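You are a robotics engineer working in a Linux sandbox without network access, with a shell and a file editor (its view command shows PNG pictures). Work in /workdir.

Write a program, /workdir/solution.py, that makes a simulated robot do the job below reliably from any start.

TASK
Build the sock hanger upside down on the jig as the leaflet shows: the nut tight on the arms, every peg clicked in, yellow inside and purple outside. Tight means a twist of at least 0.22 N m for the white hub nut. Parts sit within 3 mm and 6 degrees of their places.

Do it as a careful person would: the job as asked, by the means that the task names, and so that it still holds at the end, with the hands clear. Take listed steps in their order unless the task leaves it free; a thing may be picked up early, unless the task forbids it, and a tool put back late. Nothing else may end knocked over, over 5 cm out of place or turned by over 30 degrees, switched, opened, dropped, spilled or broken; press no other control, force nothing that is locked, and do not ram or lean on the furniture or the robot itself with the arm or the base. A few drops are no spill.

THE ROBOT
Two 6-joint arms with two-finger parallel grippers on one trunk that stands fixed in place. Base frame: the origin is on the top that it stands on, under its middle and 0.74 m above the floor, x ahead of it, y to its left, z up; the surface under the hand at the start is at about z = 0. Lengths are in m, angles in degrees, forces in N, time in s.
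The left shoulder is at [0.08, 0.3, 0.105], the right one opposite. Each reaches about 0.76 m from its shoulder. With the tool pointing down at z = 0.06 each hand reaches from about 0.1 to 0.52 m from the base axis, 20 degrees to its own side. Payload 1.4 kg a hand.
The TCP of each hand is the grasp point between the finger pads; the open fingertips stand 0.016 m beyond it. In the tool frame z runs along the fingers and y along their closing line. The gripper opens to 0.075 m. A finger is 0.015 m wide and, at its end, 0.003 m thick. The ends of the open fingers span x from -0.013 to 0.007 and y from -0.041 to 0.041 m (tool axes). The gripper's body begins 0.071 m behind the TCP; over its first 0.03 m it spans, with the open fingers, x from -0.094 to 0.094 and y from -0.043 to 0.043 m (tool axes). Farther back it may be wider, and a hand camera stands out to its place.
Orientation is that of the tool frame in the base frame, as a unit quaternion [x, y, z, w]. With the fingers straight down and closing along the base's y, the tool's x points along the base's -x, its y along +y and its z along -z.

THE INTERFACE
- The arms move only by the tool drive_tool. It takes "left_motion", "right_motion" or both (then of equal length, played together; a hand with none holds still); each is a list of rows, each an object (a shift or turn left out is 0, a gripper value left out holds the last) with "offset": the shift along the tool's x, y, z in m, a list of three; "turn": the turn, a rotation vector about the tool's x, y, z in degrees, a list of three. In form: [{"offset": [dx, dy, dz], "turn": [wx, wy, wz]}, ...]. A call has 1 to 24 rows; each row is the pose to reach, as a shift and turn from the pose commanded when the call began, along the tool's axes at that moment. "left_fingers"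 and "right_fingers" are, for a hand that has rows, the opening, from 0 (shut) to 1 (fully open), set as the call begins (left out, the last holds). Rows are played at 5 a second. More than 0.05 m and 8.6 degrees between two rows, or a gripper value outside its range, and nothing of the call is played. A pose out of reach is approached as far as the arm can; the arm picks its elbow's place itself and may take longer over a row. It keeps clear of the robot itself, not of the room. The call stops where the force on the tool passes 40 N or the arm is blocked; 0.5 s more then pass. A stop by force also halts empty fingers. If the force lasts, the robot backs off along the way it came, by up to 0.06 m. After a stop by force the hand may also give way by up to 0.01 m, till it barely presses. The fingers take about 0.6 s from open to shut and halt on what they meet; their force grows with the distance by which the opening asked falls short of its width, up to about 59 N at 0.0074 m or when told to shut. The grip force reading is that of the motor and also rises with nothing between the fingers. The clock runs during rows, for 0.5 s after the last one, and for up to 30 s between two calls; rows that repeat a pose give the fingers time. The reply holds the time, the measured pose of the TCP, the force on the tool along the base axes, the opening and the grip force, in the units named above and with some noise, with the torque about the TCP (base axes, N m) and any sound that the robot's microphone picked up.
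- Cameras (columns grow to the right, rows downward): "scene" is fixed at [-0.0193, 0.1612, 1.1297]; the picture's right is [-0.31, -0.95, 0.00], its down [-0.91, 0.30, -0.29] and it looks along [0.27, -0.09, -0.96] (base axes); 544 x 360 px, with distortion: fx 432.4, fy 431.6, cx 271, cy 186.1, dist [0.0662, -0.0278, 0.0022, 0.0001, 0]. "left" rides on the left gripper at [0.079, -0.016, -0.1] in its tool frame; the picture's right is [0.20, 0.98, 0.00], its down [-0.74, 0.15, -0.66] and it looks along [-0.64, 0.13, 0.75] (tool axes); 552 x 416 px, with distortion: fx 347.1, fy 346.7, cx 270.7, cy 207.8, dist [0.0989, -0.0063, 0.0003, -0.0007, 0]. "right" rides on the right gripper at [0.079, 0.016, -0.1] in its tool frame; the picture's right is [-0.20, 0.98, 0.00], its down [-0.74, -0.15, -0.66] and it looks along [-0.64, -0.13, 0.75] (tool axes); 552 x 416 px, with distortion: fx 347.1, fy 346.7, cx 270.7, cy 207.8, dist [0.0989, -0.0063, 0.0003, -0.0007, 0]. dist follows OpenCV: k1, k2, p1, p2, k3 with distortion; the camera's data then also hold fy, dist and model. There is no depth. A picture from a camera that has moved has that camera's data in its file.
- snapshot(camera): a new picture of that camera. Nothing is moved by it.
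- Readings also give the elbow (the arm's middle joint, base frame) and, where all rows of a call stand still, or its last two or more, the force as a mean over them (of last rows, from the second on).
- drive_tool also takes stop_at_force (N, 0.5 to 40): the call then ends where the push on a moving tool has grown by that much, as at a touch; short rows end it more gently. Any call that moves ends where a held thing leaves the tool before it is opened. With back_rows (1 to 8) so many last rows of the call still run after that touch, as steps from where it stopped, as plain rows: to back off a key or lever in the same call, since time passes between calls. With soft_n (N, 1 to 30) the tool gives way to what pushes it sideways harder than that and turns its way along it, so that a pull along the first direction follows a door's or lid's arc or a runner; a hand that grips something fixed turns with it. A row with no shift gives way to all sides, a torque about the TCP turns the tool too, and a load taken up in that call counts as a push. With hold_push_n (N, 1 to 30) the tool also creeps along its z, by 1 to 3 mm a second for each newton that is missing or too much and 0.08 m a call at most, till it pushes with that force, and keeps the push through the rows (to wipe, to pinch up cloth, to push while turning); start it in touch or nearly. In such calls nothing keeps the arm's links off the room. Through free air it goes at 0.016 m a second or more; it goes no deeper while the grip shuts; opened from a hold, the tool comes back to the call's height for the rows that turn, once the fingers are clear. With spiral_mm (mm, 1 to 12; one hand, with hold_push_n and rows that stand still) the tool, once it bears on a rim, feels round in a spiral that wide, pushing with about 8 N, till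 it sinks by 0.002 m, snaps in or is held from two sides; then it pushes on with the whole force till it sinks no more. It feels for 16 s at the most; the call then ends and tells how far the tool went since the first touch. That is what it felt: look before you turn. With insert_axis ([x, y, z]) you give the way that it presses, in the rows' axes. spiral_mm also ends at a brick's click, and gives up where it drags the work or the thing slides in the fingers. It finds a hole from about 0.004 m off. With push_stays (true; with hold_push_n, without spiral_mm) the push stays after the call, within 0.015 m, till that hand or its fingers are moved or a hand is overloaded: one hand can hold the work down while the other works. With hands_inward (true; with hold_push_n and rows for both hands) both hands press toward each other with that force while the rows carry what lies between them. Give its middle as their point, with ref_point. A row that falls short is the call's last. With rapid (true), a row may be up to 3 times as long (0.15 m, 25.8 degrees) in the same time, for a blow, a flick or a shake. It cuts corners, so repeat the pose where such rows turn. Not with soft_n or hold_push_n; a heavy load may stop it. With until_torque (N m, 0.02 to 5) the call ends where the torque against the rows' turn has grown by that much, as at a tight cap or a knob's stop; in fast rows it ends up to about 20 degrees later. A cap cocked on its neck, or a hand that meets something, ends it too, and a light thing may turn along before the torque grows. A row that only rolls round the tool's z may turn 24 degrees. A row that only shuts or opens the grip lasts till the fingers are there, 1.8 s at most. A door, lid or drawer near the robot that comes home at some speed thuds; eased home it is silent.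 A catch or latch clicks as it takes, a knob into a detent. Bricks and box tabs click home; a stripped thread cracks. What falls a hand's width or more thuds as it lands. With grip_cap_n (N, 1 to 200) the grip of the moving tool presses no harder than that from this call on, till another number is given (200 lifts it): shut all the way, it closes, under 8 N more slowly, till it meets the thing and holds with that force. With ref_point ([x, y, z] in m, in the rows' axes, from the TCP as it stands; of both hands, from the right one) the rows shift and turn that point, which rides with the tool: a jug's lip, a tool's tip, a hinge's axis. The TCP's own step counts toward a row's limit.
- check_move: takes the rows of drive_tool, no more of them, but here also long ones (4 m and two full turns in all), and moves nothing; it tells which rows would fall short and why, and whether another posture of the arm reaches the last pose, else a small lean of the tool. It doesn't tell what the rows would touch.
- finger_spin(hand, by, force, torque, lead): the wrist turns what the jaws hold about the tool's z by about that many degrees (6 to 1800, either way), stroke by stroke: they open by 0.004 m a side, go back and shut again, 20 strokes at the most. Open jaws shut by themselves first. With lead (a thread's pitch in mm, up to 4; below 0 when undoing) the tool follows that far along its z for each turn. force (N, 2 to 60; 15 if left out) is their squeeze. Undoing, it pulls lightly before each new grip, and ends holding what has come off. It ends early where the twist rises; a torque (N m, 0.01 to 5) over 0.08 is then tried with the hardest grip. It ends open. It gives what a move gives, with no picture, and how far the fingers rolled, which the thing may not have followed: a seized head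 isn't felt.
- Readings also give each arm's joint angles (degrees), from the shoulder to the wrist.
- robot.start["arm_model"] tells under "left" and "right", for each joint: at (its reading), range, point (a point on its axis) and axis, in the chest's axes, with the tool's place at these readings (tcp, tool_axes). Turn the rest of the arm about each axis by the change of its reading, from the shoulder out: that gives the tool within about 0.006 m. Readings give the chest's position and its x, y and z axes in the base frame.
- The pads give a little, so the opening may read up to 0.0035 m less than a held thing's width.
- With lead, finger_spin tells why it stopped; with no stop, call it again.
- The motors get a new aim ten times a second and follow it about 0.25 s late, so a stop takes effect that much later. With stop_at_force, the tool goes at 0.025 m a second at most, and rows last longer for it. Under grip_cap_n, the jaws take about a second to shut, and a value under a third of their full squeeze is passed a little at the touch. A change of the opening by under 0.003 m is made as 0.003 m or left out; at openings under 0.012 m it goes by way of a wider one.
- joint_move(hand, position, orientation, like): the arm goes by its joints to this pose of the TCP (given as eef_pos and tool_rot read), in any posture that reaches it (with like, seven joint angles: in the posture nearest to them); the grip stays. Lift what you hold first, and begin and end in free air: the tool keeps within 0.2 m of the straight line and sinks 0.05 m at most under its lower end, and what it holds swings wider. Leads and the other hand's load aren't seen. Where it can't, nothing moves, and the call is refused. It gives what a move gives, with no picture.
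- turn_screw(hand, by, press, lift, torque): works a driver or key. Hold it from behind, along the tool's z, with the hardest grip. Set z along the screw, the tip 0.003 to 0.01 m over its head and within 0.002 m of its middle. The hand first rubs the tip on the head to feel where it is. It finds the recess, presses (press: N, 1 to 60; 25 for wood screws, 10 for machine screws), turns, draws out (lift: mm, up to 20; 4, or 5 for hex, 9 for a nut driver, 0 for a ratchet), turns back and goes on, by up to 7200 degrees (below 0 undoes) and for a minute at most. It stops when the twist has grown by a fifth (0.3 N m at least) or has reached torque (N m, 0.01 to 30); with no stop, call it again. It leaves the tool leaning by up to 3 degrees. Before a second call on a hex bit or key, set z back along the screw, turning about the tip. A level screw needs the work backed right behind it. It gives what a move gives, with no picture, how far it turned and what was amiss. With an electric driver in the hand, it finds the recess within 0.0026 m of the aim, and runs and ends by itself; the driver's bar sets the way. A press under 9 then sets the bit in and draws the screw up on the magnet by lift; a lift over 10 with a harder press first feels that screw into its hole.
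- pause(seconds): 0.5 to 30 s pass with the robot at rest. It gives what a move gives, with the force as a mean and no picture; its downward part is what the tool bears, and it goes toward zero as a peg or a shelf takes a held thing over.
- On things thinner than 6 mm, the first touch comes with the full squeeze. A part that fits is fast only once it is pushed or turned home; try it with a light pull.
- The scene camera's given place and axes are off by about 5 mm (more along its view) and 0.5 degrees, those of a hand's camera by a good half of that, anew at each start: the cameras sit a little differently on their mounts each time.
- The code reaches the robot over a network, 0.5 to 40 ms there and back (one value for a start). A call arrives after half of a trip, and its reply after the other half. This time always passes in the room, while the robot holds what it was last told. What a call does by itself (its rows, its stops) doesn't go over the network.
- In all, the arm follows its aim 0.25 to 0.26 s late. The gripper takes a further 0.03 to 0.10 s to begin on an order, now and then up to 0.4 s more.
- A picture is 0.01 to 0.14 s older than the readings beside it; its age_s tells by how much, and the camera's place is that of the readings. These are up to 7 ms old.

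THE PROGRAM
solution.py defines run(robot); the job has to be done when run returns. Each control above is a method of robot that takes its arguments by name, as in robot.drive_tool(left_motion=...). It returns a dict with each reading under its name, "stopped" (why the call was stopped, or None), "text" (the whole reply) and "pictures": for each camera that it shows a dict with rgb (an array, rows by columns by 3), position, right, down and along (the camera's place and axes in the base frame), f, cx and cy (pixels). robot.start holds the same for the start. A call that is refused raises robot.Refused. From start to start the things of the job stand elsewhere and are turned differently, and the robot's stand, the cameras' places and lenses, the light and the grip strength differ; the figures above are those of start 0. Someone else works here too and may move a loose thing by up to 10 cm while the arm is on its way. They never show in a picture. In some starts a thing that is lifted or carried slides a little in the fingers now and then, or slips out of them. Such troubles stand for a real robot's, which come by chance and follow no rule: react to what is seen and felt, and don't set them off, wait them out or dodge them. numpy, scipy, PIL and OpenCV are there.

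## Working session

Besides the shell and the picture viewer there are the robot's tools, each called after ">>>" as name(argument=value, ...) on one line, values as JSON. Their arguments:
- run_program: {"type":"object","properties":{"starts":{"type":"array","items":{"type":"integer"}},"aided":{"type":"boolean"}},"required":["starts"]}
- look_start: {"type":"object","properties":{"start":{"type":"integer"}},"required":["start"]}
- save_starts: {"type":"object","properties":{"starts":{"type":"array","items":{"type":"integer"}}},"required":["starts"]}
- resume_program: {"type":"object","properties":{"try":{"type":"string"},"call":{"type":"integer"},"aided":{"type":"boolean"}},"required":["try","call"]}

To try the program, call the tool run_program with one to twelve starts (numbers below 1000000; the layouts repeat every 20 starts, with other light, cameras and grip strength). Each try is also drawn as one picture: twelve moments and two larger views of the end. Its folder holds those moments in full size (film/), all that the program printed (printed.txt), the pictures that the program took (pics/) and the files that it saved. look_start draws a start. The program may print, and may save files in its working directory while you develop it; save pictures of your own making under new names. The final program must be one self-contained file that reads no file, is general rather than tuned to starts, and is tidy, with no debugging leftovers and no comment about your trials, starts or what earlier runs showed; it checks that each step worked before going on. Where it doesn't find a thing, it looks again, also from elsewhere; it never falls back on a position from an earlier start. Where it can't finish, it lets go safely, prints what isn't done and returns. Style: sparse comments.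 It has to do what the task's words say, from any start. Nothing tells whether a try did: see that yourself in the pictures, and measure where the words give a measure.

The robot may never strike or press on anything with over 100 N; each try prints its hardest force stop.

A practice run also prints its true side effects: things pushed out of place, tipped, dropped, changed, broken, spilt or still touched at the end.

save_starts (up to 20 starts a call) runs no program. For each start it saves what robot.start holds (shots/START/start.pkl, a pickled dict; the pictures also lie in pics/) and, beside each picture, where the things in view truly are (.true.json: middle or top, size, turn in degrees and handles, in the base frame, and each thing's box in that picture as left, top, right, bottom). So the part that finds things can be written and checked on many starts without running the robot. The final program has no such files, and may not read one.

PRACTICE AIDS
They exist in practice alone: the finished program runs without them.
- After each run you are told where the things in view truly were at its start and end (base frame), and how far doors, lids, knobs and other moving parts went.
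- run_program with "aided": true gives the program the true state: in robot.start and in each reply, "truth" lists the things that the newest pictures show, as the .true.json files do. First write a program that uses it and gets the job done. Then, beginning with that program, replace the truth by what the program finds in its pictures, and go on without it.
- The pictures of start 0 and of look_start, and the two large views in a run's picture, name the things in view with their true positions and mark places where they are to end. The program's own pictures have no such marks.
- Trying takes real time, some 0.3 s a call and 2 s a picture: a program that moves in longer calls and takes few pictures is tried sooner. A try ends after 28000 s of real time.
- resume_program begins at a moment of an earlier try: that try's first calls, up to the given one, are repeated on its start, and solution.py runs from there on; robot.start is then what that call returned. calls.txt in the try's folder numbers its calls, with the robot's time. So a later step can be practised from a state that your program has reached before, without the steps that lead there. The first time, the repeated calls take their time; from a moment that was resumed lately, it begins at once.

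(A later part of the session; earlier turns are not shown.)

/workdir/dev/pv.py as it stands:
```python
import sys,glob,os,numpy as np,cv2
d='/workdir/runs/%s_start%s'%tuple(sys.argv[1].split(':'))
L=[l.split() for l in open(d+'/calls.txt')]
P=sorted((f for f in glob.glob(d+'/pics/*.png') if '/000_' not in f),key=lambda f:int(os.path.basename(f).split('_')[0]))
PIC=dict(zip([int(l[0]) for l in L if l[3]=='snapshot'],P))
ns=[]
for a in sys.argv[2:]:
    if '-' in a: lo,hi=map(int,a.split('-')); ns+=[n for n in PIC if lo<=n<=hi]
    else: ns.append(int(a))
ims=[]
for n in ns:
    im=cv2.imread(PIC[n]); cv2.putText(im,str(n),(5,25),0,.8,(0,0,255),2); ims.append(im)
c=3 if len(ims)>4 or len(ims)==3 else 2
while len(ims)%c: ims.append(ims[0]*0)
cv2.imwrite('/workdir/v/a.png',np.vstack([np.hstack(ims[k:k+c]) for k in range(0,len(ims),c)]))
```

View /workdir/v/b.png

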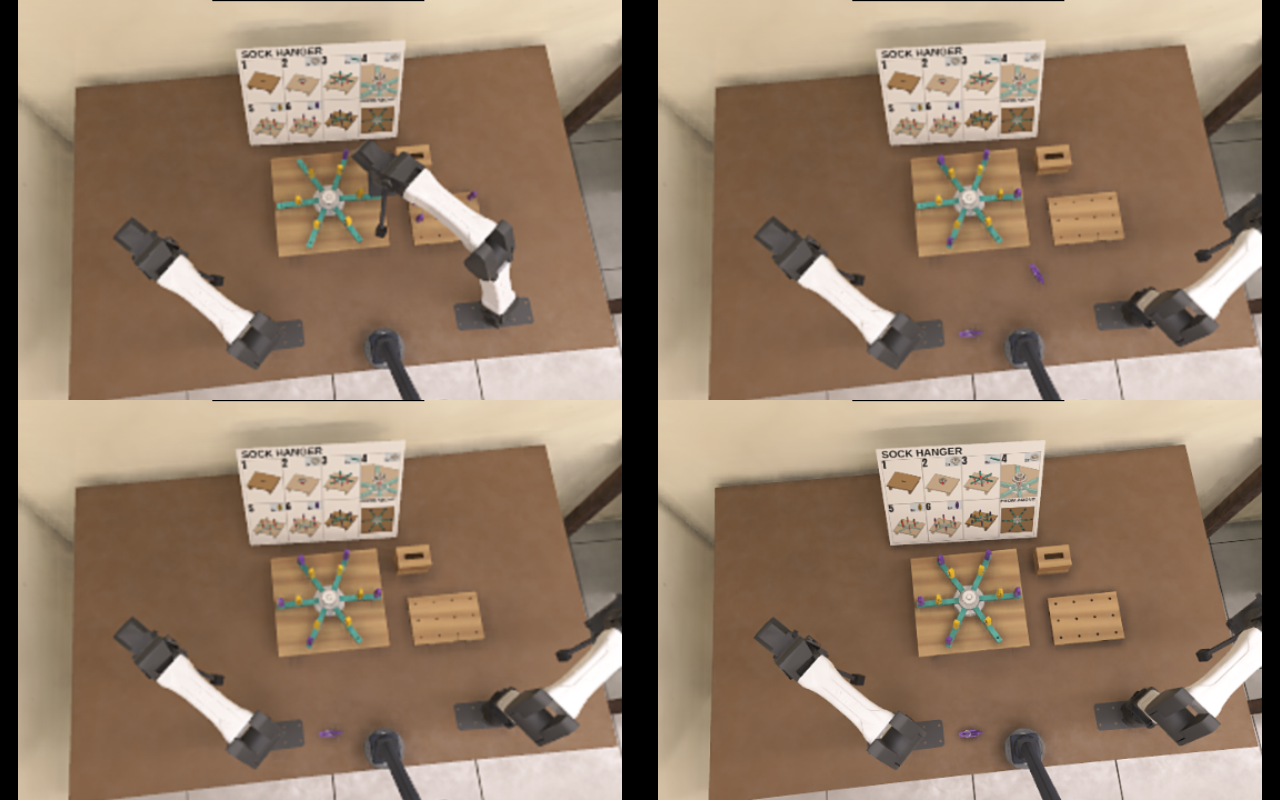

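View /workdir/v/a.png

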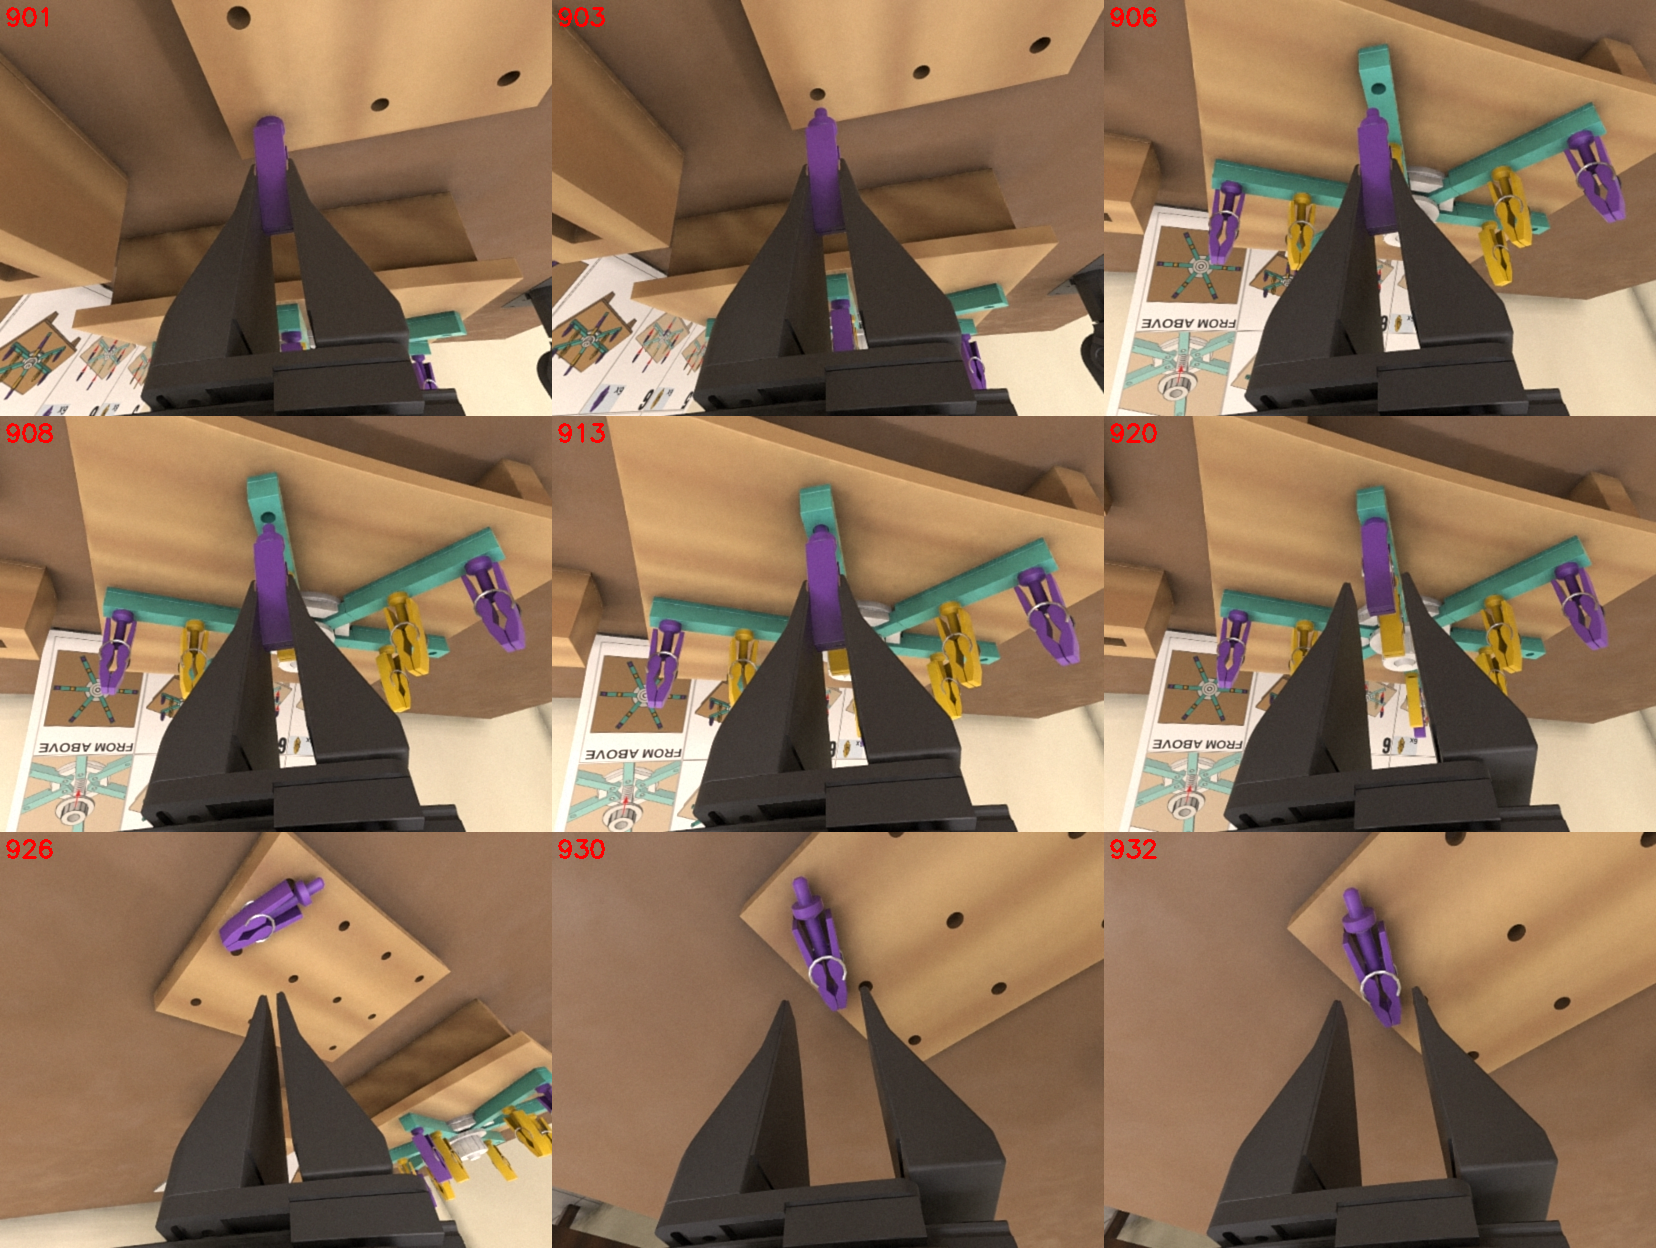

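```bash
cd /workdir/dev; python pv.py 055:313 938 941 943 948 955 959 964 973 977 980 986 991; python - <<'E'
import cv2,numpy as np,glob,os
d='/workdir/runs/055_start313'
L=[l.split() for l in open(d+'/calls.txt')]
P=sorted((f for f in glob.glob(d+'/pics/*.png') if '/000_' not in f),key=lambda f:int(os.path.basename(f).split('_')[0]))
PIC=dict(zip([int(l[0]) for l in L if l[3]=='snapshot'],P))
ims=[cv2.resize(cv2.imread(PIC[n])[40:260,200:350],None,fx=3,fy=3,interpolation=cv2.INTER_CUBIC) for n in (884,891,913,920)]
cv2.imwrite('/workdir/v/b.png',np.hstack(ims))
E
```

```text
(no output)
```

View /workdir/v/a.png

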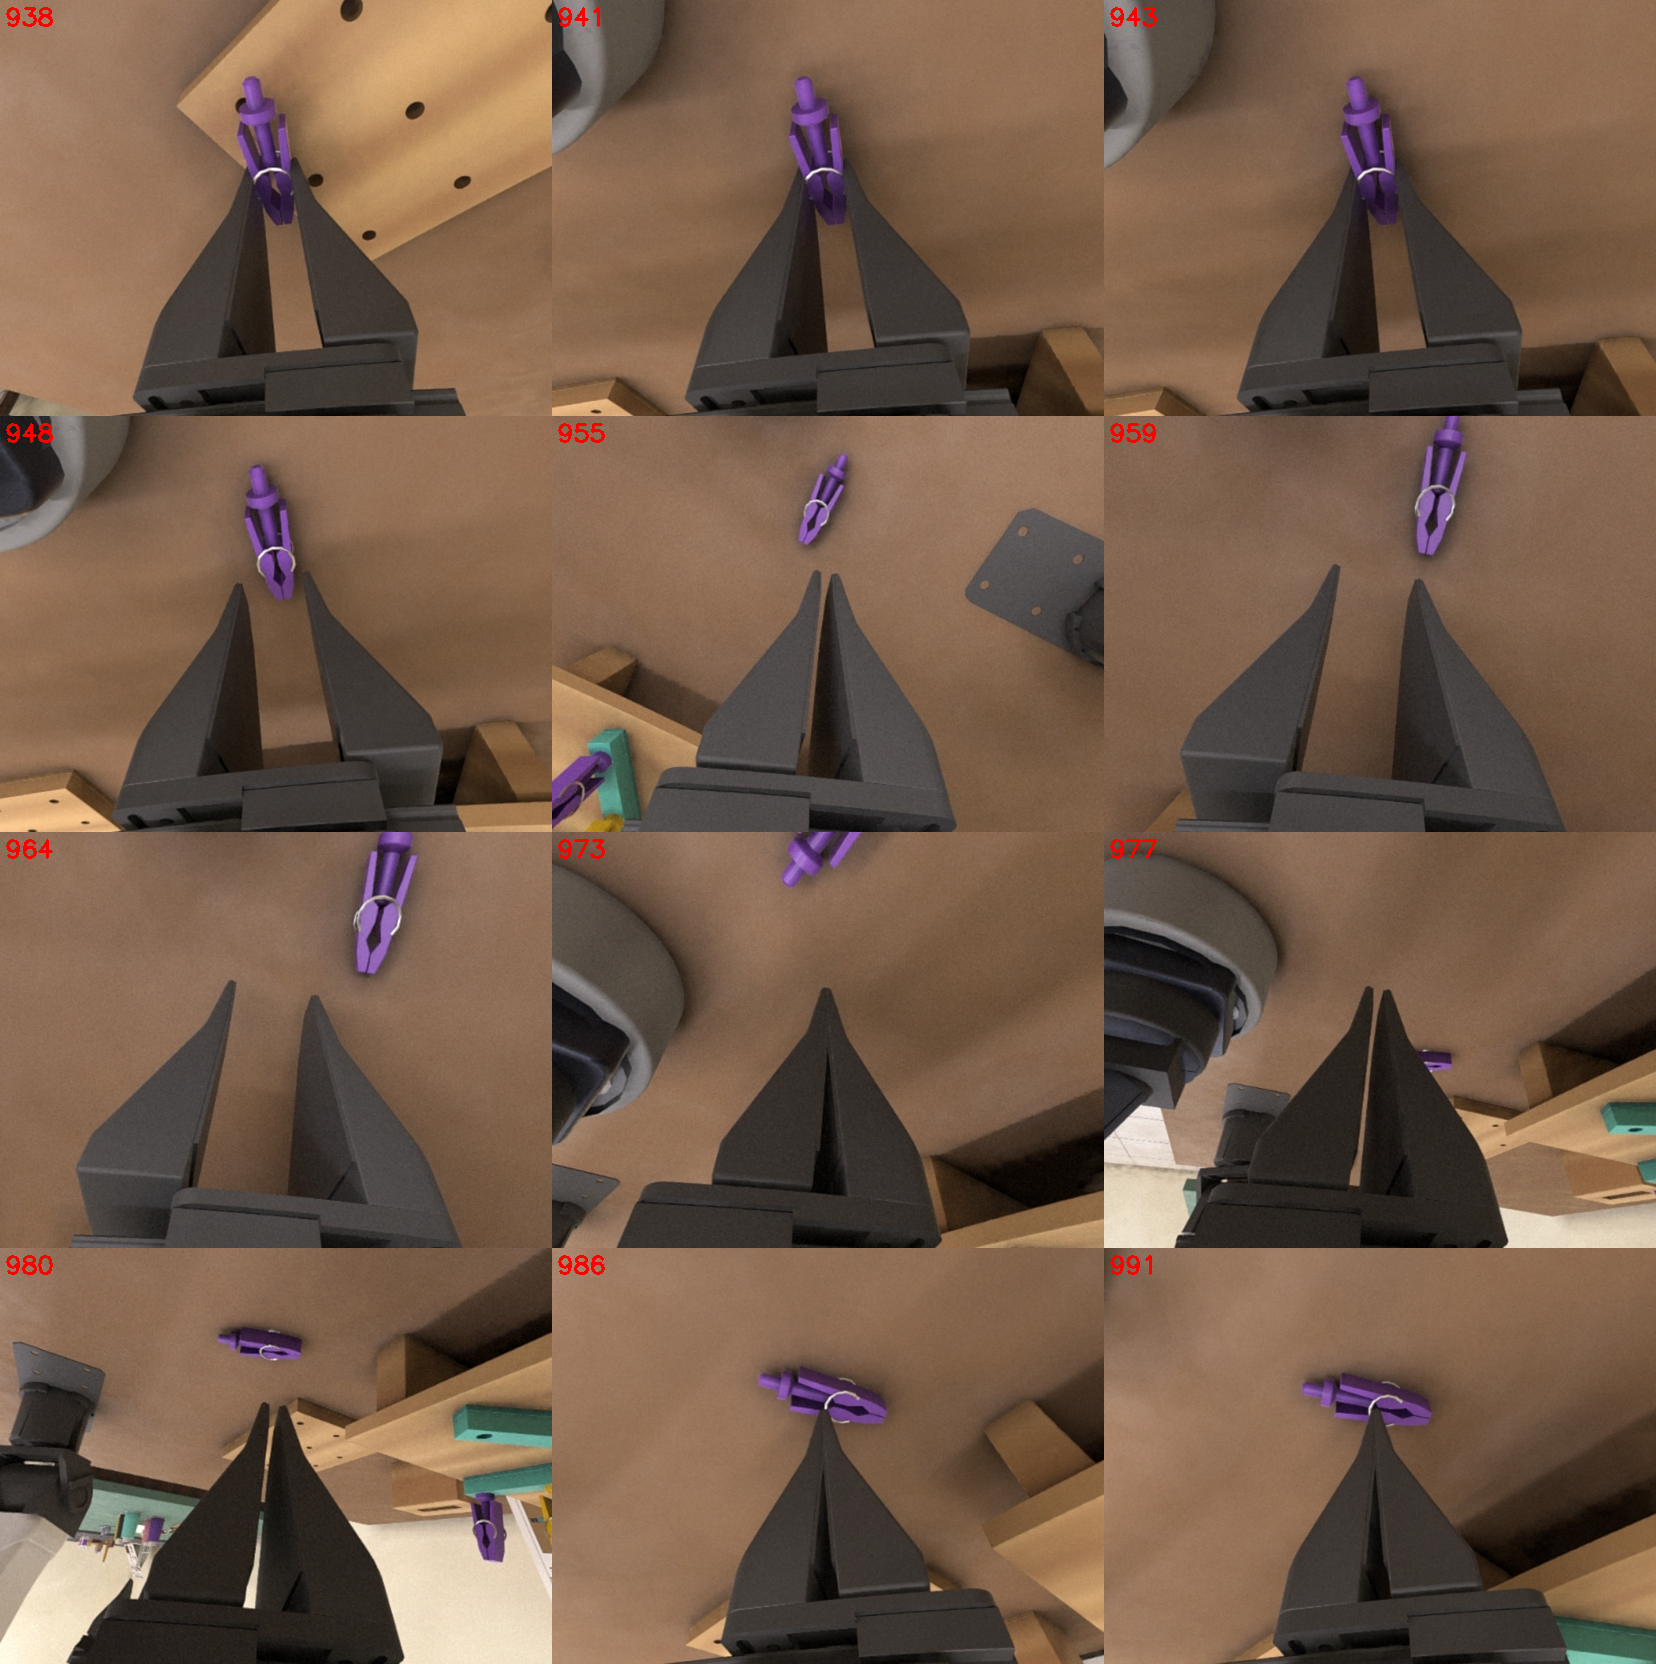

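View /workdir/v/b.png

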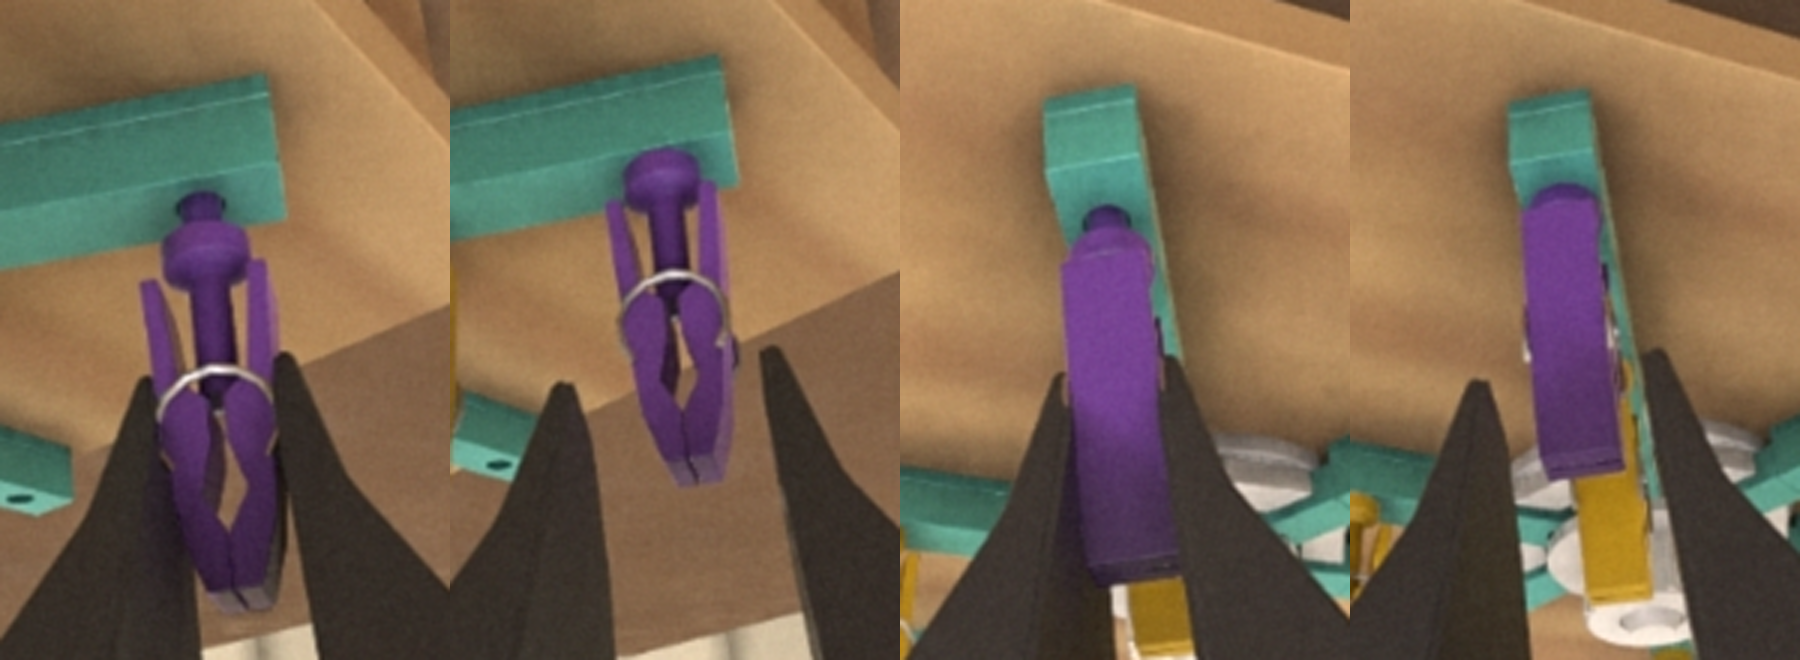

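```bash
cd /workdir; cat src/kin.py; cat src/plan.py
```

```text
"""Builds the sock hanger upside down on its jig: hub, arms, nut, yellow pegs, purple pegs.

Edge models of all things are fitted to the hand cameras' pictures. One filter learns from these
fits both where the things are and how far each arm's true pose lies off its readings.
"""
import contextlib
import functools
import itertools
import math
from collections import namedtuple

import cv2
import numpy as np
from scipy.optimize import linear_sum_assignment
from scipy.sparse.csgraph import dijkstra
from scipy.spatial.transform import Rotation

UP = np.array([0.0, 0.0, 1.0])
SIDE = {"left": 1.0, "right": -1.0}


# ---------------------------------------------------------------- geometry

def unit(v):
    v = np.asarray(v, float)
    return v / (np.linalg.norm(v) + 1e-12)


def wrap(deg, period=360.0):
    return (deg + period / 2) % period - period / 2


def rotation(vec):
    return cv2.Rodrigues(np.asarray(vec, float))[0]


def rotvec(R):
    return Rotation.from_matrix(R).as_rotvec()


def about(axis, deg):
    return rotation(unit(axis) * math.radians(deg))


def pose(R=None, p=(0, 0, 0)):
    T = np.eye(4)
    if R is not None:
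        T[:3, :3] = R
    T[:3, 3] = p
    return T


def flat(x, y, z, yaw):
    return pose(about(UP, yaw), (x, y, z))


def inv(T):
    return pose(T[:3, :3].T, -T[:3, :3].T @ T[:3, 3])


def apply(T, pts):
    return np.asarray(pts, float) @ T[:3, :3].T + T[:3, 3]


def apply_each(poses, pts):
    return pts @ poses[:, :3, :3].swapaxes(1, 2) + poses[:, None, :3, 3]


def shifted(T, d):
    return pose(T[:3, :3], T[:3, 3] + d)


def nudged(T, twist):
    return T @ pose(rotation(twist[3:]), twist[:3])


def spun(T, axis, deg, centre):
    return pose(about(axis, deg), centre) @ shifted(T, -np.asarray(centre))


def adjoint(T):
    A = np.zeros((6, 6))
    A[:3, :3] = A[3:, 3:] = T[:3, :3]
    A[:3, 3:] = np.cross(T[:3, 3], T[:3, :3].T).T
    return A


def heading(v):
    return math.degrees(math.atan2(v[1], v[0]))


def direction(deg):
    return np.array([math.cos(math.radians(deg)), math.sin(math.radians(deg)), 0.0])


def angle(a, b):
    return math.degrees(math.acos(np.clip(unit(a) @ unit(b), -1, 1)))


def gap(A, B):
    """Distance (m) and angle (degrees) between two poses."""
    cos = (np.trace(A[:3, :3].T @ B[:3, :3]) - 1) / 2
    return np.linalg.norm(A[:3, 3] - B[:3, 3]), math.degrees(math.acos(np.clip(cos, -1, 1)))


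def differ(A, B, distance, degrees):
    return bool((np.array(gap(A, B)) > (distance, degrees)).any())


def between(A, B, s):
    turn = rotvec(A[:3, :3].T @ B[:3, :3])
    return pose(A[:3, :3] @ rotation(turn * s), A[:3, 3] * (1 - s) + B[:3, 3] * s)


def frame(z, x_hint, p):
    z = unit(z)
    y = unit(np.cross(z, x_hint))
    return pose(np.column_stack([np.cross(y, z), y, z]), p)


def downward(p, yaw, lean=0.0):
    """Tool pose with the camera facing along yaw and the fingers leaning that way."""
    R = about(UP, yaw) @ about((0, 1, 0), 180.0 - lean)
    return pose(R, p)


# -------------------------------------------------------------- kinematics

JOINT_LOW = np.array([-148.0, -88.0, 2.0, -88.0, 2.0, -118.0])
JOINT_HIGH = np.array([173.0, 118.0, 175.0, 88.0, 178.0, 118.0])
JOINT_ZERO = np.array([0.0, 0.0, 90.0, 90.0, 90.0, 0.0])
JOINT_POINTS = np.array([[0.06, 0.3, 0.064], [0.08, 0.3, 0.105], [0.08, 0.3, 0.369],
                         [0.325, 0.3, 0.429], [0.325, 0.3, 0.355], [0.325, 0.3, 0.355]])
JOINT_AXES = np.array([[0, 0, -1], [0, 1, 0], [0, 1, 0], [0, 1, 0], [1, 0, 0], [0, 0, 1]], float)
TCP_AT_ZERO = np.array([0.281, 0.3, 0.1887])
WRIST_IN_TOOL = np.array([-0.044, 0.0, -0.1663])
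LINK_RADII = np.array([49, 42, 42, 42, 44, 55, 45, 38, 38, 46, 42]) / 1000


def chain(side, q):
    """Tool pose, and a point on and the direction of every joint axis."""
    s = SIDE[side]
    R, t = np.eye(3), np.zeros(3)
    points, axes = np.empty((6, 3)), np.empty((6, 3))
    for k, turn in enumerate(np.radians(q - JOINT_ZERO)):
        point, axis = JOINT_POINTS[k] * (1, s, 1), JOINT_AXES[k] * (s, 1, s)
        points[k], axes[k] = R @ point + t, R @ axis
        R = R @ rotation(axis * turn)
        t = points[k] - R @ point
    return pose(R * (-1, 1, -1), R @ (TCP_AT_ZERO * (1, s, 1)) + t), points, axes


def forward(side, q):
    return chain(side, q)[0]


def inverse(side, T, bias=0.0):
    """Elbow-up joint angles for tool poses, and the degrees left to the nearest limit."""
    s = SIDE[side]
    wrist = T[..., :3, :3] @ WRIST_IN_TOOL + T[..., :3, 3] - (0.06, 0.3 * s, 0.105)
    azimuth = np.arctan2(wrist[..., 1], wrist[..., 0])
    cos, sin = np.cos(azimuth)[..., None], np.sin(azimuth)[..., None]
    R = T[..., :3, :3] * (-1, 1, -1)
    ahead, aside = cos * R[..., 0, :] + sin * R[..., 1, :], cos * R[..., 1, :] - sin * R[..., 0, :]
    pitch = np.arctan2(ahead[..., 2], R[..., 2, 2])
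    sway = np.arcsin(np.clip(-aside[..., 2], -1, 1))
    roll = np.arctan2(aside[..., 0], aside[..., 1])
    r = np.hypot(wrist[..., 0], wrist[..., 1]) - 0.02 + 0.074 * np.sin(pitch)
    h = wrist[..., 2] + 0.074 * np.cos(pitch)
    upper, fore, crook = 0.264, math.hypot(0.245, 0.06), math.atan2(0.06, 0.245)
    stretch = (r * r + h * h - upper ** 2 - fore ** 2) / (2 * upper * fore)
    bend = np.arccos(np.clip(stretch, -1, 1))
    shoulder = np.arctan2(r, h) - np.arctan2(fore * np.sin(bend), upper + fore * np.cos(bend))
    elbow = bend + crook
    nod = (pitch - shoulder - elbow) % (2 * math.pi) - math.pi
    q = np.degrees(np.stack([-s * azimuth, shoulder, elbow, nod, s * sway, s * roll], -1))
    q += np.subtract((0, 0, 0, 0, 90, 0), bias)
    room = np.minimum(q - JOINT_LOW, JOINT_HIGH - q).min(-1)
    return q, np.minimum(room, 500 * (1 - stretch))


def twists(points, axes):
    """Base-frame twists, as columns, of turns by one degree about the given axes."""
    return np.vstack([np.cross(points, axes).T, np.transpose(axes)]) * math.radians(1)


def gravity_torques(side, q):
    tool, points, axes = chain(side, q)
    centres = np.array([(points[1] + points[2]) / 2, (points[2] + points[3]) / 2, points[4],
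                        apply(tool, (-0.035, 0, -0.1))])
    borne = (np.arange(6)[:, None] <= (1, 2, 3, 5)) * np.array([1.3, 1.0, 0.6, 0.8]) * 9.8
    levers = borne @ centres - borne.sum(1, keepdims=True) * points
    return (np.cross(levers, -UP) * axes).sum(1)


# ---------------------------------------------------------------- planning

Grasp = namedtuple("Grasp", "tool width cost entry opening", defaults=(None, None))
Move = namedtuple("Move", "hand grasp seat cost stops")
Drag = namedtuple("Drag", "hand start end cost")

PAD, TIP = np.array([-0.003, 0.0, 0.006]), np.array([0.0, 0.0, 0.016])
GAPE, LET_GO, HOVER, NEARLY_SHUT, HOOK = 0.014, 0.01, 0.012, 0.004, 0.015
REGRASP_COST, CLICK_FORCE, BATCH = 3.0, 25, 100


class Seat(namedtuple("Seat", "holder local depth final steady", defaults=(False, True))):
    """A place for a part, in the axes of the thing that takes it, and how deep it goes in."""

    @property
    def pose(self):
        return self.holder.pose @ self.local

    @property
    def clicks(self):
        return self.final and self.holder.kind is ARM


def pinches(point, closing, inward, leans, width, cost=0.0, floor=-100.0):
    """Grasps at a point (mm), leaning about the closing line, with the fingers above a floor."""
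    for lean, flip in itertools.product(leans, (1, -1)):
        z = about(closing, lean) @ inward
        T = frame(z, flip * np.cross(closing, z), np.divide(point, 1000)) @ pose(None, -PAD)
        lowest = apply(T, FINGER_RINGS[:2].reshape(-1, 3) / 1000)[:, 2].min()
        yield Grasp(shifted(T, UP * max(floor / 1000 - lowest, 0)), width / 1000, cost)


def lying_pinches(rest, point, closing, leans, width, floor):
    """Grasps from above on a part that lies on its side."""
    point = 1000 * apply(rest, np.divide(point, 1000))
    for grasp in pinches(point, closing, -UP, leans, width, 1.0, floor):
        yield grasp._replace(tool=inv(rest) @ grasp.tool)


def hub_grasps():
    for yaw in range(0, 180, 15):
        yield from pinches((0, 0, 28), direction(yaw), -UP, range(-70, 71, 10), 15.5, floor=15)
    for yaw in range(30, 360, 60):
        out = direction(yaw)
        yield from pinches(35 * out + 5.5 * UP, UP, -out, range(-45, 46, 15), 11.1, 0.3)
    for x in (-13, 0, 13):
        yield from pinches((x, 0, -13), direction(90), UP, range(-45, 46, 15), 12, 0.6)
    yield from pinches((14, 0, -42), direction(90), UP, range(-105, 106, 15), 5.5, 1.2)


def arm_grasps():
    leans = range(-50, 51, 10)
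    for x in (40, 56, 76, 100):
        for grasp in pinches((x, 0, 0), direction(90), -UP, leans, 14, ((x - 48) / 40) ** 2, 2.5):
            yield grasp._replace(cost=grasp.cost + 0.6 * (grasp.tool[0, 0] > 0))
    for x in (0, 106):
        yield from pinches((x, 0, 0), direction(90), -UP, leans, 14, 2.0, 2.5)
    for x, roll in itertools.product((5, 56, 100), (90, 180, 270)):
        z, width = (10, 10) if x < 22 and roll != 180 else (7.5, 14.5)
        yield from lying_pinches(ARM.resting(roll, 0), (x, 0, z), direction(90), leans, width, 6)


def nut_grasps():
    for yaw in range(0, 180, 15):
        yield from pinches((0, 0, 0), direction(yaw), -UP, range(-70, 71, 10), 34.4, floor=6.5)
        yield from pinches((0, 0, 0), direction(yaw + 7), -UP, range(-25, 26, 10), 34.4, 1.5, 12)
        yield from pinches((0, 0, 2), direction(yaw), UP, range(-90, 91, 15), 52.2, 1.0)


def end_on(tool):
    """Whether the camera looks along a peg that is held so, and can't see its tip."""
    return tool[2, 0] > 0.2


def peg_grasps():
    grasps = [*pinches((0, 0, 36), direction(90), -UP, range(-60, 61, 10), 11.8, 0.2),
              *pinches((0, 0, 34), direction(0), -UP, range(-60, 61, 10), 15.5)]
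    leans = (-44, -40, -34, -28, -15, 0, 15, 28, 34, 40, 44)
    for tilt, roll, width in ((90, 0, 15.5), (94, 90, 11.8), (90, 180, 15.5), (94, 270, 11.8)):
        grasps += lying_pinches(PEG.resting(tilt, roll), (0, 0, 33), direction(0), leans, width, 2)
    return [grasp._replace(cost=grasp.cost + 1.5 * end_on(grasp.tool)) for grasp in grasps]


@functools.lru_cache(maxsize=None)
def grasps_of(kind):
    def fits(grasp):
        jaws = hand_shape("left", math.ceil(grasp.width * 500 + 1) * 2)
        return jaws.clearance(apply(inv(grasp.tool), kind.shape.probes), 0.01) > 0

    make = {HUB: hub_grasps, ARM: arm_grasps, NUT: nut_grasps, PEG: peg_grasps}[kind]
    return [grasp._replace(entry=grasp.tool, opening=grasp.width + GAPE)
            for grasp in make() if fits(grasp)]


def awkwardness(hand, poses, depths, tools):
    """Cost of every grasp at every pose, infinite where the arm can't come, lift and leave."""
    if len(poses) > BATCH:
        return np.vstack([awkwardness(hand, poses[k:k + BATCH], depths[k:k + BATCH], tools)
                          for k in range(0, len(poses), BATCH)])
    tools = np.asarray(poses)[:, None] @ np.asarray(tools)
    costs = np.full(tools.shape[:2], np.inf, np.float32)
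    low = np.array([(0.099, 0, -0.084, 1), (-0.099, 0.047, -0.059, 1), (-0.099, -0.047, -0.059, 1)])
    likely = (tools[..., 2, 2] < -0.3) & ((tools[..., 2, :] @ low.T).min(-1) > 0.002)
    tools, lifted, backed = tools[likely], tools[likely], tools[likely]
    lifted[:, 2, 3] += np.asarray(depths)[np.nonzero(likely)[0]] + HOVER
    backed[:, :3, 3] -= STANDOFF * tools[:, :3, 2]
    q, room = hand.solve(np.array([tools, lifted, backed]))
    room, lean = room.min(0), np.degrees(np.arccos(-tools[:, 2, 2].clip(-1, 1)))
    strain = (lean / 35) ** 2 + ((q[0, :, 4] - 90) / 45) ** 2 + (q[0, :, 5] / 200) ** 2
    costs[likely] = np.where(room > 4, strain + 6 / room.clip(1), np.inf)
    return costs


def drawn(tools, shift, turn):
    """Tool poses after a shift of the fingertips and a turn about them."""
    tools = pose(None, shift) @ tools @ pose(None, TIP)
    tools[..., :3, :3] = turn @ tools[..., :3, :3]
    return tools @ pose(None, -TIP)


class Planner:
    """Chooses hand, grasp and seat for a part, by way of rests on the table where needed."""

    def __init__(self, hands, part, shunned=()):
        self.part, self.world, self.shunned = part, hands[0].world, shunned
        self.held = part.parent in hands
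        self.hands = [part.parent, part.parent.other] if self.held else hands
        self.grasps = grasps_of(part.kind)
        if self.held:
            tool, width = inv(part.local), part.parent.posture.opening
            self.grasps = [Grasp(tool, width, 0.0, tool, width), *self.grasps]
        self.rooms = [Room(hand, [part]) for hand in self.hands]
        self.origin = Seat(part, np.eye(4), self.world.sunk(part), False)

    def workable(self, room, seat, grasp):
        tool, opening = seat.pose @ grasp.tool, grasp.width + LET_GO
        if seat is self.origin:
            tool, opening = seat.pose @ grasp.entry, grasp.opening
        lifted = shifted(tool, UP * (seat.depth + HOVER))
        poses = [tool, lifted, *(shifted(tool, -d * tool[:3, 2]) for d in (STANDOFF / 2, STANDOFF))]
        margin = -0.001 if self.held and grasp is self.grasps[0] else 0.0015
        if seat.clicks and not room.can_press(tool, seat.pose[:3, 3], CLICK_FORCE):
            return False
        return all(room.pose_clearance(T, opening, False) > margin for T in poses)

    def skewed(self, count=8000):
        """Grasps that come at the part askew, so that it turns into line as the fingers shut."""
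        T, rng, shape = self.part.pose, self.world.rng, self.part.kind.shape
        plain = [grasp for grasp in self.grasps if (T @ grasp.tool)[2, 2] < -0.4]
        plain = [plain[k] for k in rng.integers(len(plain), size=count)]
        skews = rng.uniform(-1, 1, (count, 7)) * rng.uniform(0.1, 1, (count, 1)) ** 0.5
        grasps = []
        for grasp, (yaw, sway, lean, x, y, z, gape) in zip(plain, skews):
            tool = grasp.tool @ spun(np.eye(4), (0, 1, 0), 6 * lean, PAD)
            entry, pivot = T @ tool, apply(T @ tool, (0, 0, 0.01))
            entry = spun(entry, np.cross(entry[:3, 1], UP), 25 * sway, pivot)
            entry = spun(entry, UP, 50 * yaw, pivot)
            out = pose(None, (0.004 * x, 0, -0.005 * abs(z)))
            cost = grasp.cost / 2 + 2 + 2 * (yaw ** 2 + 2 * sway ** 2 + z ** 2)
            grasps.append(Grasp(tool @ out, grasp.width, cost,
                                inv(T) @ entry @ out @ flat(0, 0.008 * y, 0, 0),
                                min(grasp.opening + 0.03 * abs(yaw) + 0.006 * gape, WIDE_OPEN)))
        found = []
        for hand, room in zip(self.hands, self.rooms):
            costs = awkwardness(hand, [T], [self.origin.depth], [g.entry for g in grasps])[0]
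            costs += [grasp.cost for grasp in grasps]
            costs[~room.sift(T @ [g.entry for g in grasps], GAPE)] = np.inf
            usable = (grasps[k] for k in np.argsort(costs)[:min(np.isfinite(costs).sum(), 1500)]
                      if hand.shape(grasps[k].opening - 0.002).clearance(
                          apply(inv(grasps[k].entry), shape.probes), 0.01) > 0.002
                      and self.workable(room, self.origin, grasps[k]))
            found += itertools.islice(usable, 25)
        return found

    def plan(self, seats):
        """The next move on the cheapest way to one of the final seats, or None."""
        seats = [self.origin, *seats]
        final = np.array([seat.final for seat in seats])
        poses, depths = [seat.pose for seat in seats], [seat.depth for seat in seats]
        tools, _, _, entries, _ = zip(*self.grasps)
        costs = np.array([np.vstack([awkwardness(hand, poses[:1], depths, entries),
                                     awkwardness(hand, poses[1:], depths[1:], tools)])
                          for hand in self.hands])
        costs[:, final] *= 1.5
        costs[:, [seat.clicks for seat in seats]] += [15 * end_on(tool) for tool in tools]
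        effort = np.array([[grasp.cost + 2 * sum(
            hand is other and gap(grasp.entry, bad.entry)[1] < 12 for other, bad in self.shunned)
            for grasp in self.grasps] for hand in self.hands], np.float32)[:, None]
        checked, anew = set(), effort.copy()
        if self.held:
            costs[:, 0], checked = np.inf, {(0, 0, 0)}
            costs[0, 0, 0], anew[..., 0] = 0, np.inf
        for _ in range(400):
            left = np.where(final, 0, np.inf).astype(np.float32)
            for _ in range(3):
                onward = (costs + left[:, None]).min(1, keepdims=True) + anew
                left = np.minimum(left, (costs + onward).min((0, 2)) + REGRASP_COST)
                left[0] = np.inf
            totals = costs[:, :1] + effort + costs + left[:, None]
            h, s, g = np.unravel_index(totals.argmin(), totals.shape)
            if np.isinf(totals[h, s, g]):
                return None
            move = self.hands[h], self.grasps[g], seats[s], totals[h, s, g]
            touches = [(h, 0, g), (h, s, g)]
            while not final[s] and len(touches) < 10:
                totals, here = costs[:, s:s + 1] + anew + costs + left[:, None], s
                h, s, g = np.unravel_index(totals.argmin(), totals.shape)
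                touches += [(h, here, g), (h, s, g)]
            if all(self._holds(touch, seats, costs, checked) for touch in touches):
                return Move(*move, [seats[s] for _, s, _ in touches[2::2]])
        return None

    def _holds(self, touch, seats, costs, checked):
        """Check a grasp for collisions; if it fails, weed out more of those at the same seat."""
        h, s, g = touch
        others = [k for k in np.argsort(costs[h, s]) if (h, s, k) not in checked]
        for k in [g, *others[:len(seats) // 100]]:
            if (h, s, k) not in checked and np.isfinite(costs[h, s, k]):
                checked.add((h, s, k))
                if not self.workable(self.rooms[h], seats[s], self.grasps[k]):
                    costs[h, s, k] = np.inf
            if np.isfinite(costs[touch]):
                return True
        return False

    def rests(self, attitudes=None):
        """Free places where the part can be put down to be taken anew."""
        world, kind, room = self.world, self.part.kind, self.rooms[0]
        yaws = range(0, 360, 30)
        seats = [Seat(world.tray, flat(*np.divide(hole, 1000), yaw), STEM / 1000)
                 for hole in world.free_holes() if kind is PEG and not attitudes for yaw in yaws]
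        radius = kind.shape.radius + 0.02
        column = Shape([lathe([(1000 * radius, 3), (1000 * radius, 100)], n=10)], step=2)
        feet = [hand.foot for hand in self.hands]
        tops = np.array([world.support(SPOTS + radius * direction(yaw)) for yaw in yaws])
        near = abs(np.linalg.norm(SPOTS[:, None] - feet, axis=2).min(1) - 0.36) < 0.19
        near &= apply(inv(world.wall()), SPOTS)[:, 0] < -0.18
        level = (SPOTS + np.outer(tops[0], UP))[near & (tops.std(0) < 1e-6) & world.on_table(SPOTS)]
        spots = []
        for spot in world.rng.permutation(level):
            if (all(np.linalg.norm(spot - other) > 0.07 for other in spots)
                    and room.clearance(column, pose(None, spot)) > 0):
                spots.append(spot)
        back = inv(world.jig.pose)
        return seats + [Seat(world.jig, back @ flat(*spot, yaw) @ rest, 0.0, steady=not attitudes)
                        for spot in spots for rest in attitudes or kind.steady
                        for yaw in (yaws[:1] if kind is NUT and rest[2, 2] > 0.9 else yaws)]

    def rest_at(self, seats):
        move = self.plan([seat._replace(final=True) for seat in seats])
        return move and move._replace(seat=move.seat._replace(final=False))

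    def unload(self, stops=()):
        """A move that puts the held part down, if need be in a way that it can't stay in."""
        T = self.part.pose
        lowest = apply(T, self.part.kind.shape.corners)[:, 2].min()
        T = shifted(T, -np.append(self.part.centre[:2], lowest))
        move = self.rest_at([*stops, *self.rests()])
        for rise in (0.0, 0.005, 0.012):
            move = move or self.rest_at(self.rests([shifted(T, rise * UP)]))
        return move

    def roll_over(self):
        """A move that stands an overturned part on an edge, from which it tips towards upright."""
        kind, (_, sideways, upright) = self.part.kind, self.part.pose[2, :3]
        if kind is ARM and upright < 3 * abs(sideways):
            tilts = (33, -33) if upright > -0.3 else (123, -123)
            attitudes = [ARM.resting(tilt, 0) for tilt in tilts]
        elif kind is NUT and upright < 0.3:
            roll = 90 - heading(self.part.pose[2, :3])
            attitudes = ([NUT.resting(50, roll)] if upright > -0.8 else
                         [NUT.resting(115, roll) for roll in range(0, 360, 45)])
        else:
            return None
        move = self.rest_at(self.rests([shifted(T, 0.006 * UP) for T in attitudes]))
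        if move is None:
            return self.rest_at(self.rests())
        return move._replace(seat=move.seat._replace(local=shifted(move.seat.local, -0.006 * UP)))

    def best(self, goals, stops=()):
        move = self.plan(goals)
        if move is None or move.cost > REGRASP_COST + 5:
            seats = [*goals, *stops, *self.rests()]
            move = self.plan(seats) or move
            if not self.held and (move is None or len(self.shunned) > 1):
                self.grasps = self.grasps + self.skewed()
                move = self.plan(seats) or move
        return move

    def touches(self, hand, draws, hook):
        """Tool poses with the shut fingertips on the part, by lean, sway, roll and mm along it."""
        part, shape = self.part, self.part.kind.shape
        places, spots = np.linspace(-53, 53, 11) * (part.kind is ARM), []
        for x in places / 1000:
            plumb = part.top + x * part.pose[:3, 0] - np.outer(np.arange(0, 0.05, 0.001), UP)
            spots.append(plumb[shape.distance(apply(inv(part.pose), plumb)).clip(0.0005).argmin()])
        tools, tips = np.tile(np.eye(4), (len(draws), 1, 1)), hand.shape(0).corners
        tools[:, :3, :3] = Rotation.from_euler("YXZ", draws[:, :3], degrees=True).as_matrix()
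        tools = flat(0, 0, 0, heading(part.centre - hand.foot)) @ tools @ downward((0, 0, 0), 0)
        tips = apply_each(tools, tips[tips[:, 2] > 0])
        lowest = np.exp((tips[..., 2:].min(1, keepdims=True) - tips[..., 2:]) / 0.0005)
        tools[:, :3, 3] = np.array(spots)[abs(draws[:, 3:] - places).argmin(1)]
        tools[:, :3, 3] -= (tips * lowest).sum(1) / lowest.sum(1)
        # Leaning fingers hook over an arm's far edge, as it rolls when drawn by its middle.
        across = np.cross(UP, part.pose[:3, 0]) * (part.kind is ARM)
        tools[:, :3, 3] += np.outer(hook * tools[:, :3, 2] @ across, across)
        return tools

    def presses(self, hand, room, hook):
        """Random touches that have room; where they are rare, more are drawn near the best."""
        rng, found = self.world.rng, []
        draws = rng.uniform((-70, -45, -125, -58), (45, 45, 125, 58), (30000, 4))
        for _ in range(5):
            tools = self.touches(hand, draws, hook)
            kept = np.flatnonzero(hand.solve(tools)[1] > 4)[:3000]
            kept = kept[room.sift(tools[kept], 0)]
            gaps = np.array([room.pose_clearance(T, 0) for T in tools[kept]])
            found += list(tools[kept[gaps > 0.003]])
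            if len(found) > 500 or not len(kept):
                break
            draws = rng.normal(rng.choice(draws[kept[np.argsort(-gaps)[:12]]], 1000), (2, 5, 6, 7))
        return np.reshape(found, (-1, 4, 4))

    def drags(self, hand, room, hook):
        """Straight strokes along which a hand can draw the part; a flat hand may right itself."""
        part, presses = self.part, self.presses(hand, room, hook)
        across = direction(heading(part.centre - hand.foot) + 90)
        for yaw, righting in itertools.product(range(0, 360, 15), (False, True)):
            starts, stages = presses, [(0.02 * UP, np.eye(3))]
            for length in np.arange(0.015, 0.2, 0.015):
                shift, turn = length * direction(yaw), about(across, 180 * length * righting)
                stages += [(shift, turn), (shift + 0.02 * UP, turn)]
                for stage in stages[-2:]:
                    starts = starts[room.sift(drawn(starts, *stage), 0)]
                overhanging = (inv(part.pose) @ starts)[:, 0, 3] < NOTCH / 1000
                steepest = starts[np.argsort(starts[:, 2, 2] + 0.15 * overhanging)]
                usable = (T for T in (*steepest[:20], *steepest[20::len(starts) // 40 + 1]) if all(
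                    room.pose_clearance(drawn(T, *stage), 0) > 0.003 for stage in stages[::-1]))
                blocked = room.clearance(part.kind.shape, shifted(part.pose, shift + 0.004 * UP))
                if blocked < 0 or (start := next(usable, None)) is None:
                    break
                reach = np.linalg.norm(part.centre + shift - hand.foot)
                if self.world.on_table(part.centre + shift):
                    yield Drag(hand, start, drawn(start, shift, turn),
                               40 * abs(reach - 0.35) + 0.045 / length + righting)

    def drag(self, least_length, hook=HOOK):
        """A stroke that draws a part which can't be gripped to a handier place, or None."""
        options = []
        for hand, room in zip(self.hands, self.rooms):
            for drag in self.drags(hand, room, hook):
                shift = apply(drag.end, TIP) - apply(drag.start, TIP)
                seat = Seat(self.part, pose(None, shift @ self.part.pose[:3, :3]), 0.0)
                costs = awkwardness(hand, [seat.pose], [0], [g.tool for g in self.grasps])[0]
                grips = sum(np.isfinite(costs[k]) and self.workable(room, seat, self.grasps[k])
                            for k in np.argsort(costs)[:12])
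                if grips or np.linalg.norm(shift) > least_length:
                    options.append(drag._replace(cost=drag.cost - 3 * math.sqrt(grips)))
        if hook and not options:
            return self.drag(least_length, 0.0)
        return min(options, key=lambda drag: drag.cost, default=None)


def next_pair(hands, parts, places):
    """Match parts to places, and return the match for the place that is hardest to reach."""
    world, grasps = hands[0].world, grasps_of(parts[0].kind)
    tools = [grasp.tool for grasp in grasps]
    picks = np.array([awkwardness(hand, [part.pose for part in parts],
                                  [world.sunk(part) for part in parts], tools) for hand in hands])
    picks += [grasp.cost for grasp in grasps]
    puts = np.array([[awkwardness(hand, [seat.pose for seat in place],
                                  [seat.depth for seat in place], tools).min(0)
                      for place in places] for hand in hands])
    hardness = puts.min((0, 2)).clip(0, 20)
    apart = picks.min((0, 2)).clip(0, 20)[:, None] + hardness + REGRASP_COST
    costs = np.minimum((picks[:, :, None] + puts[:, None]).min((0, 3)), apart)
    costs += 0.01 * np.outer(picks.min((0, 2)).clip(0, 20), hardness)
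    p, s = max(zip(*linear_sum_assignment(costs)), key=lambda pair: hardness[pair[1]])
    return parts[p], places[s]
```

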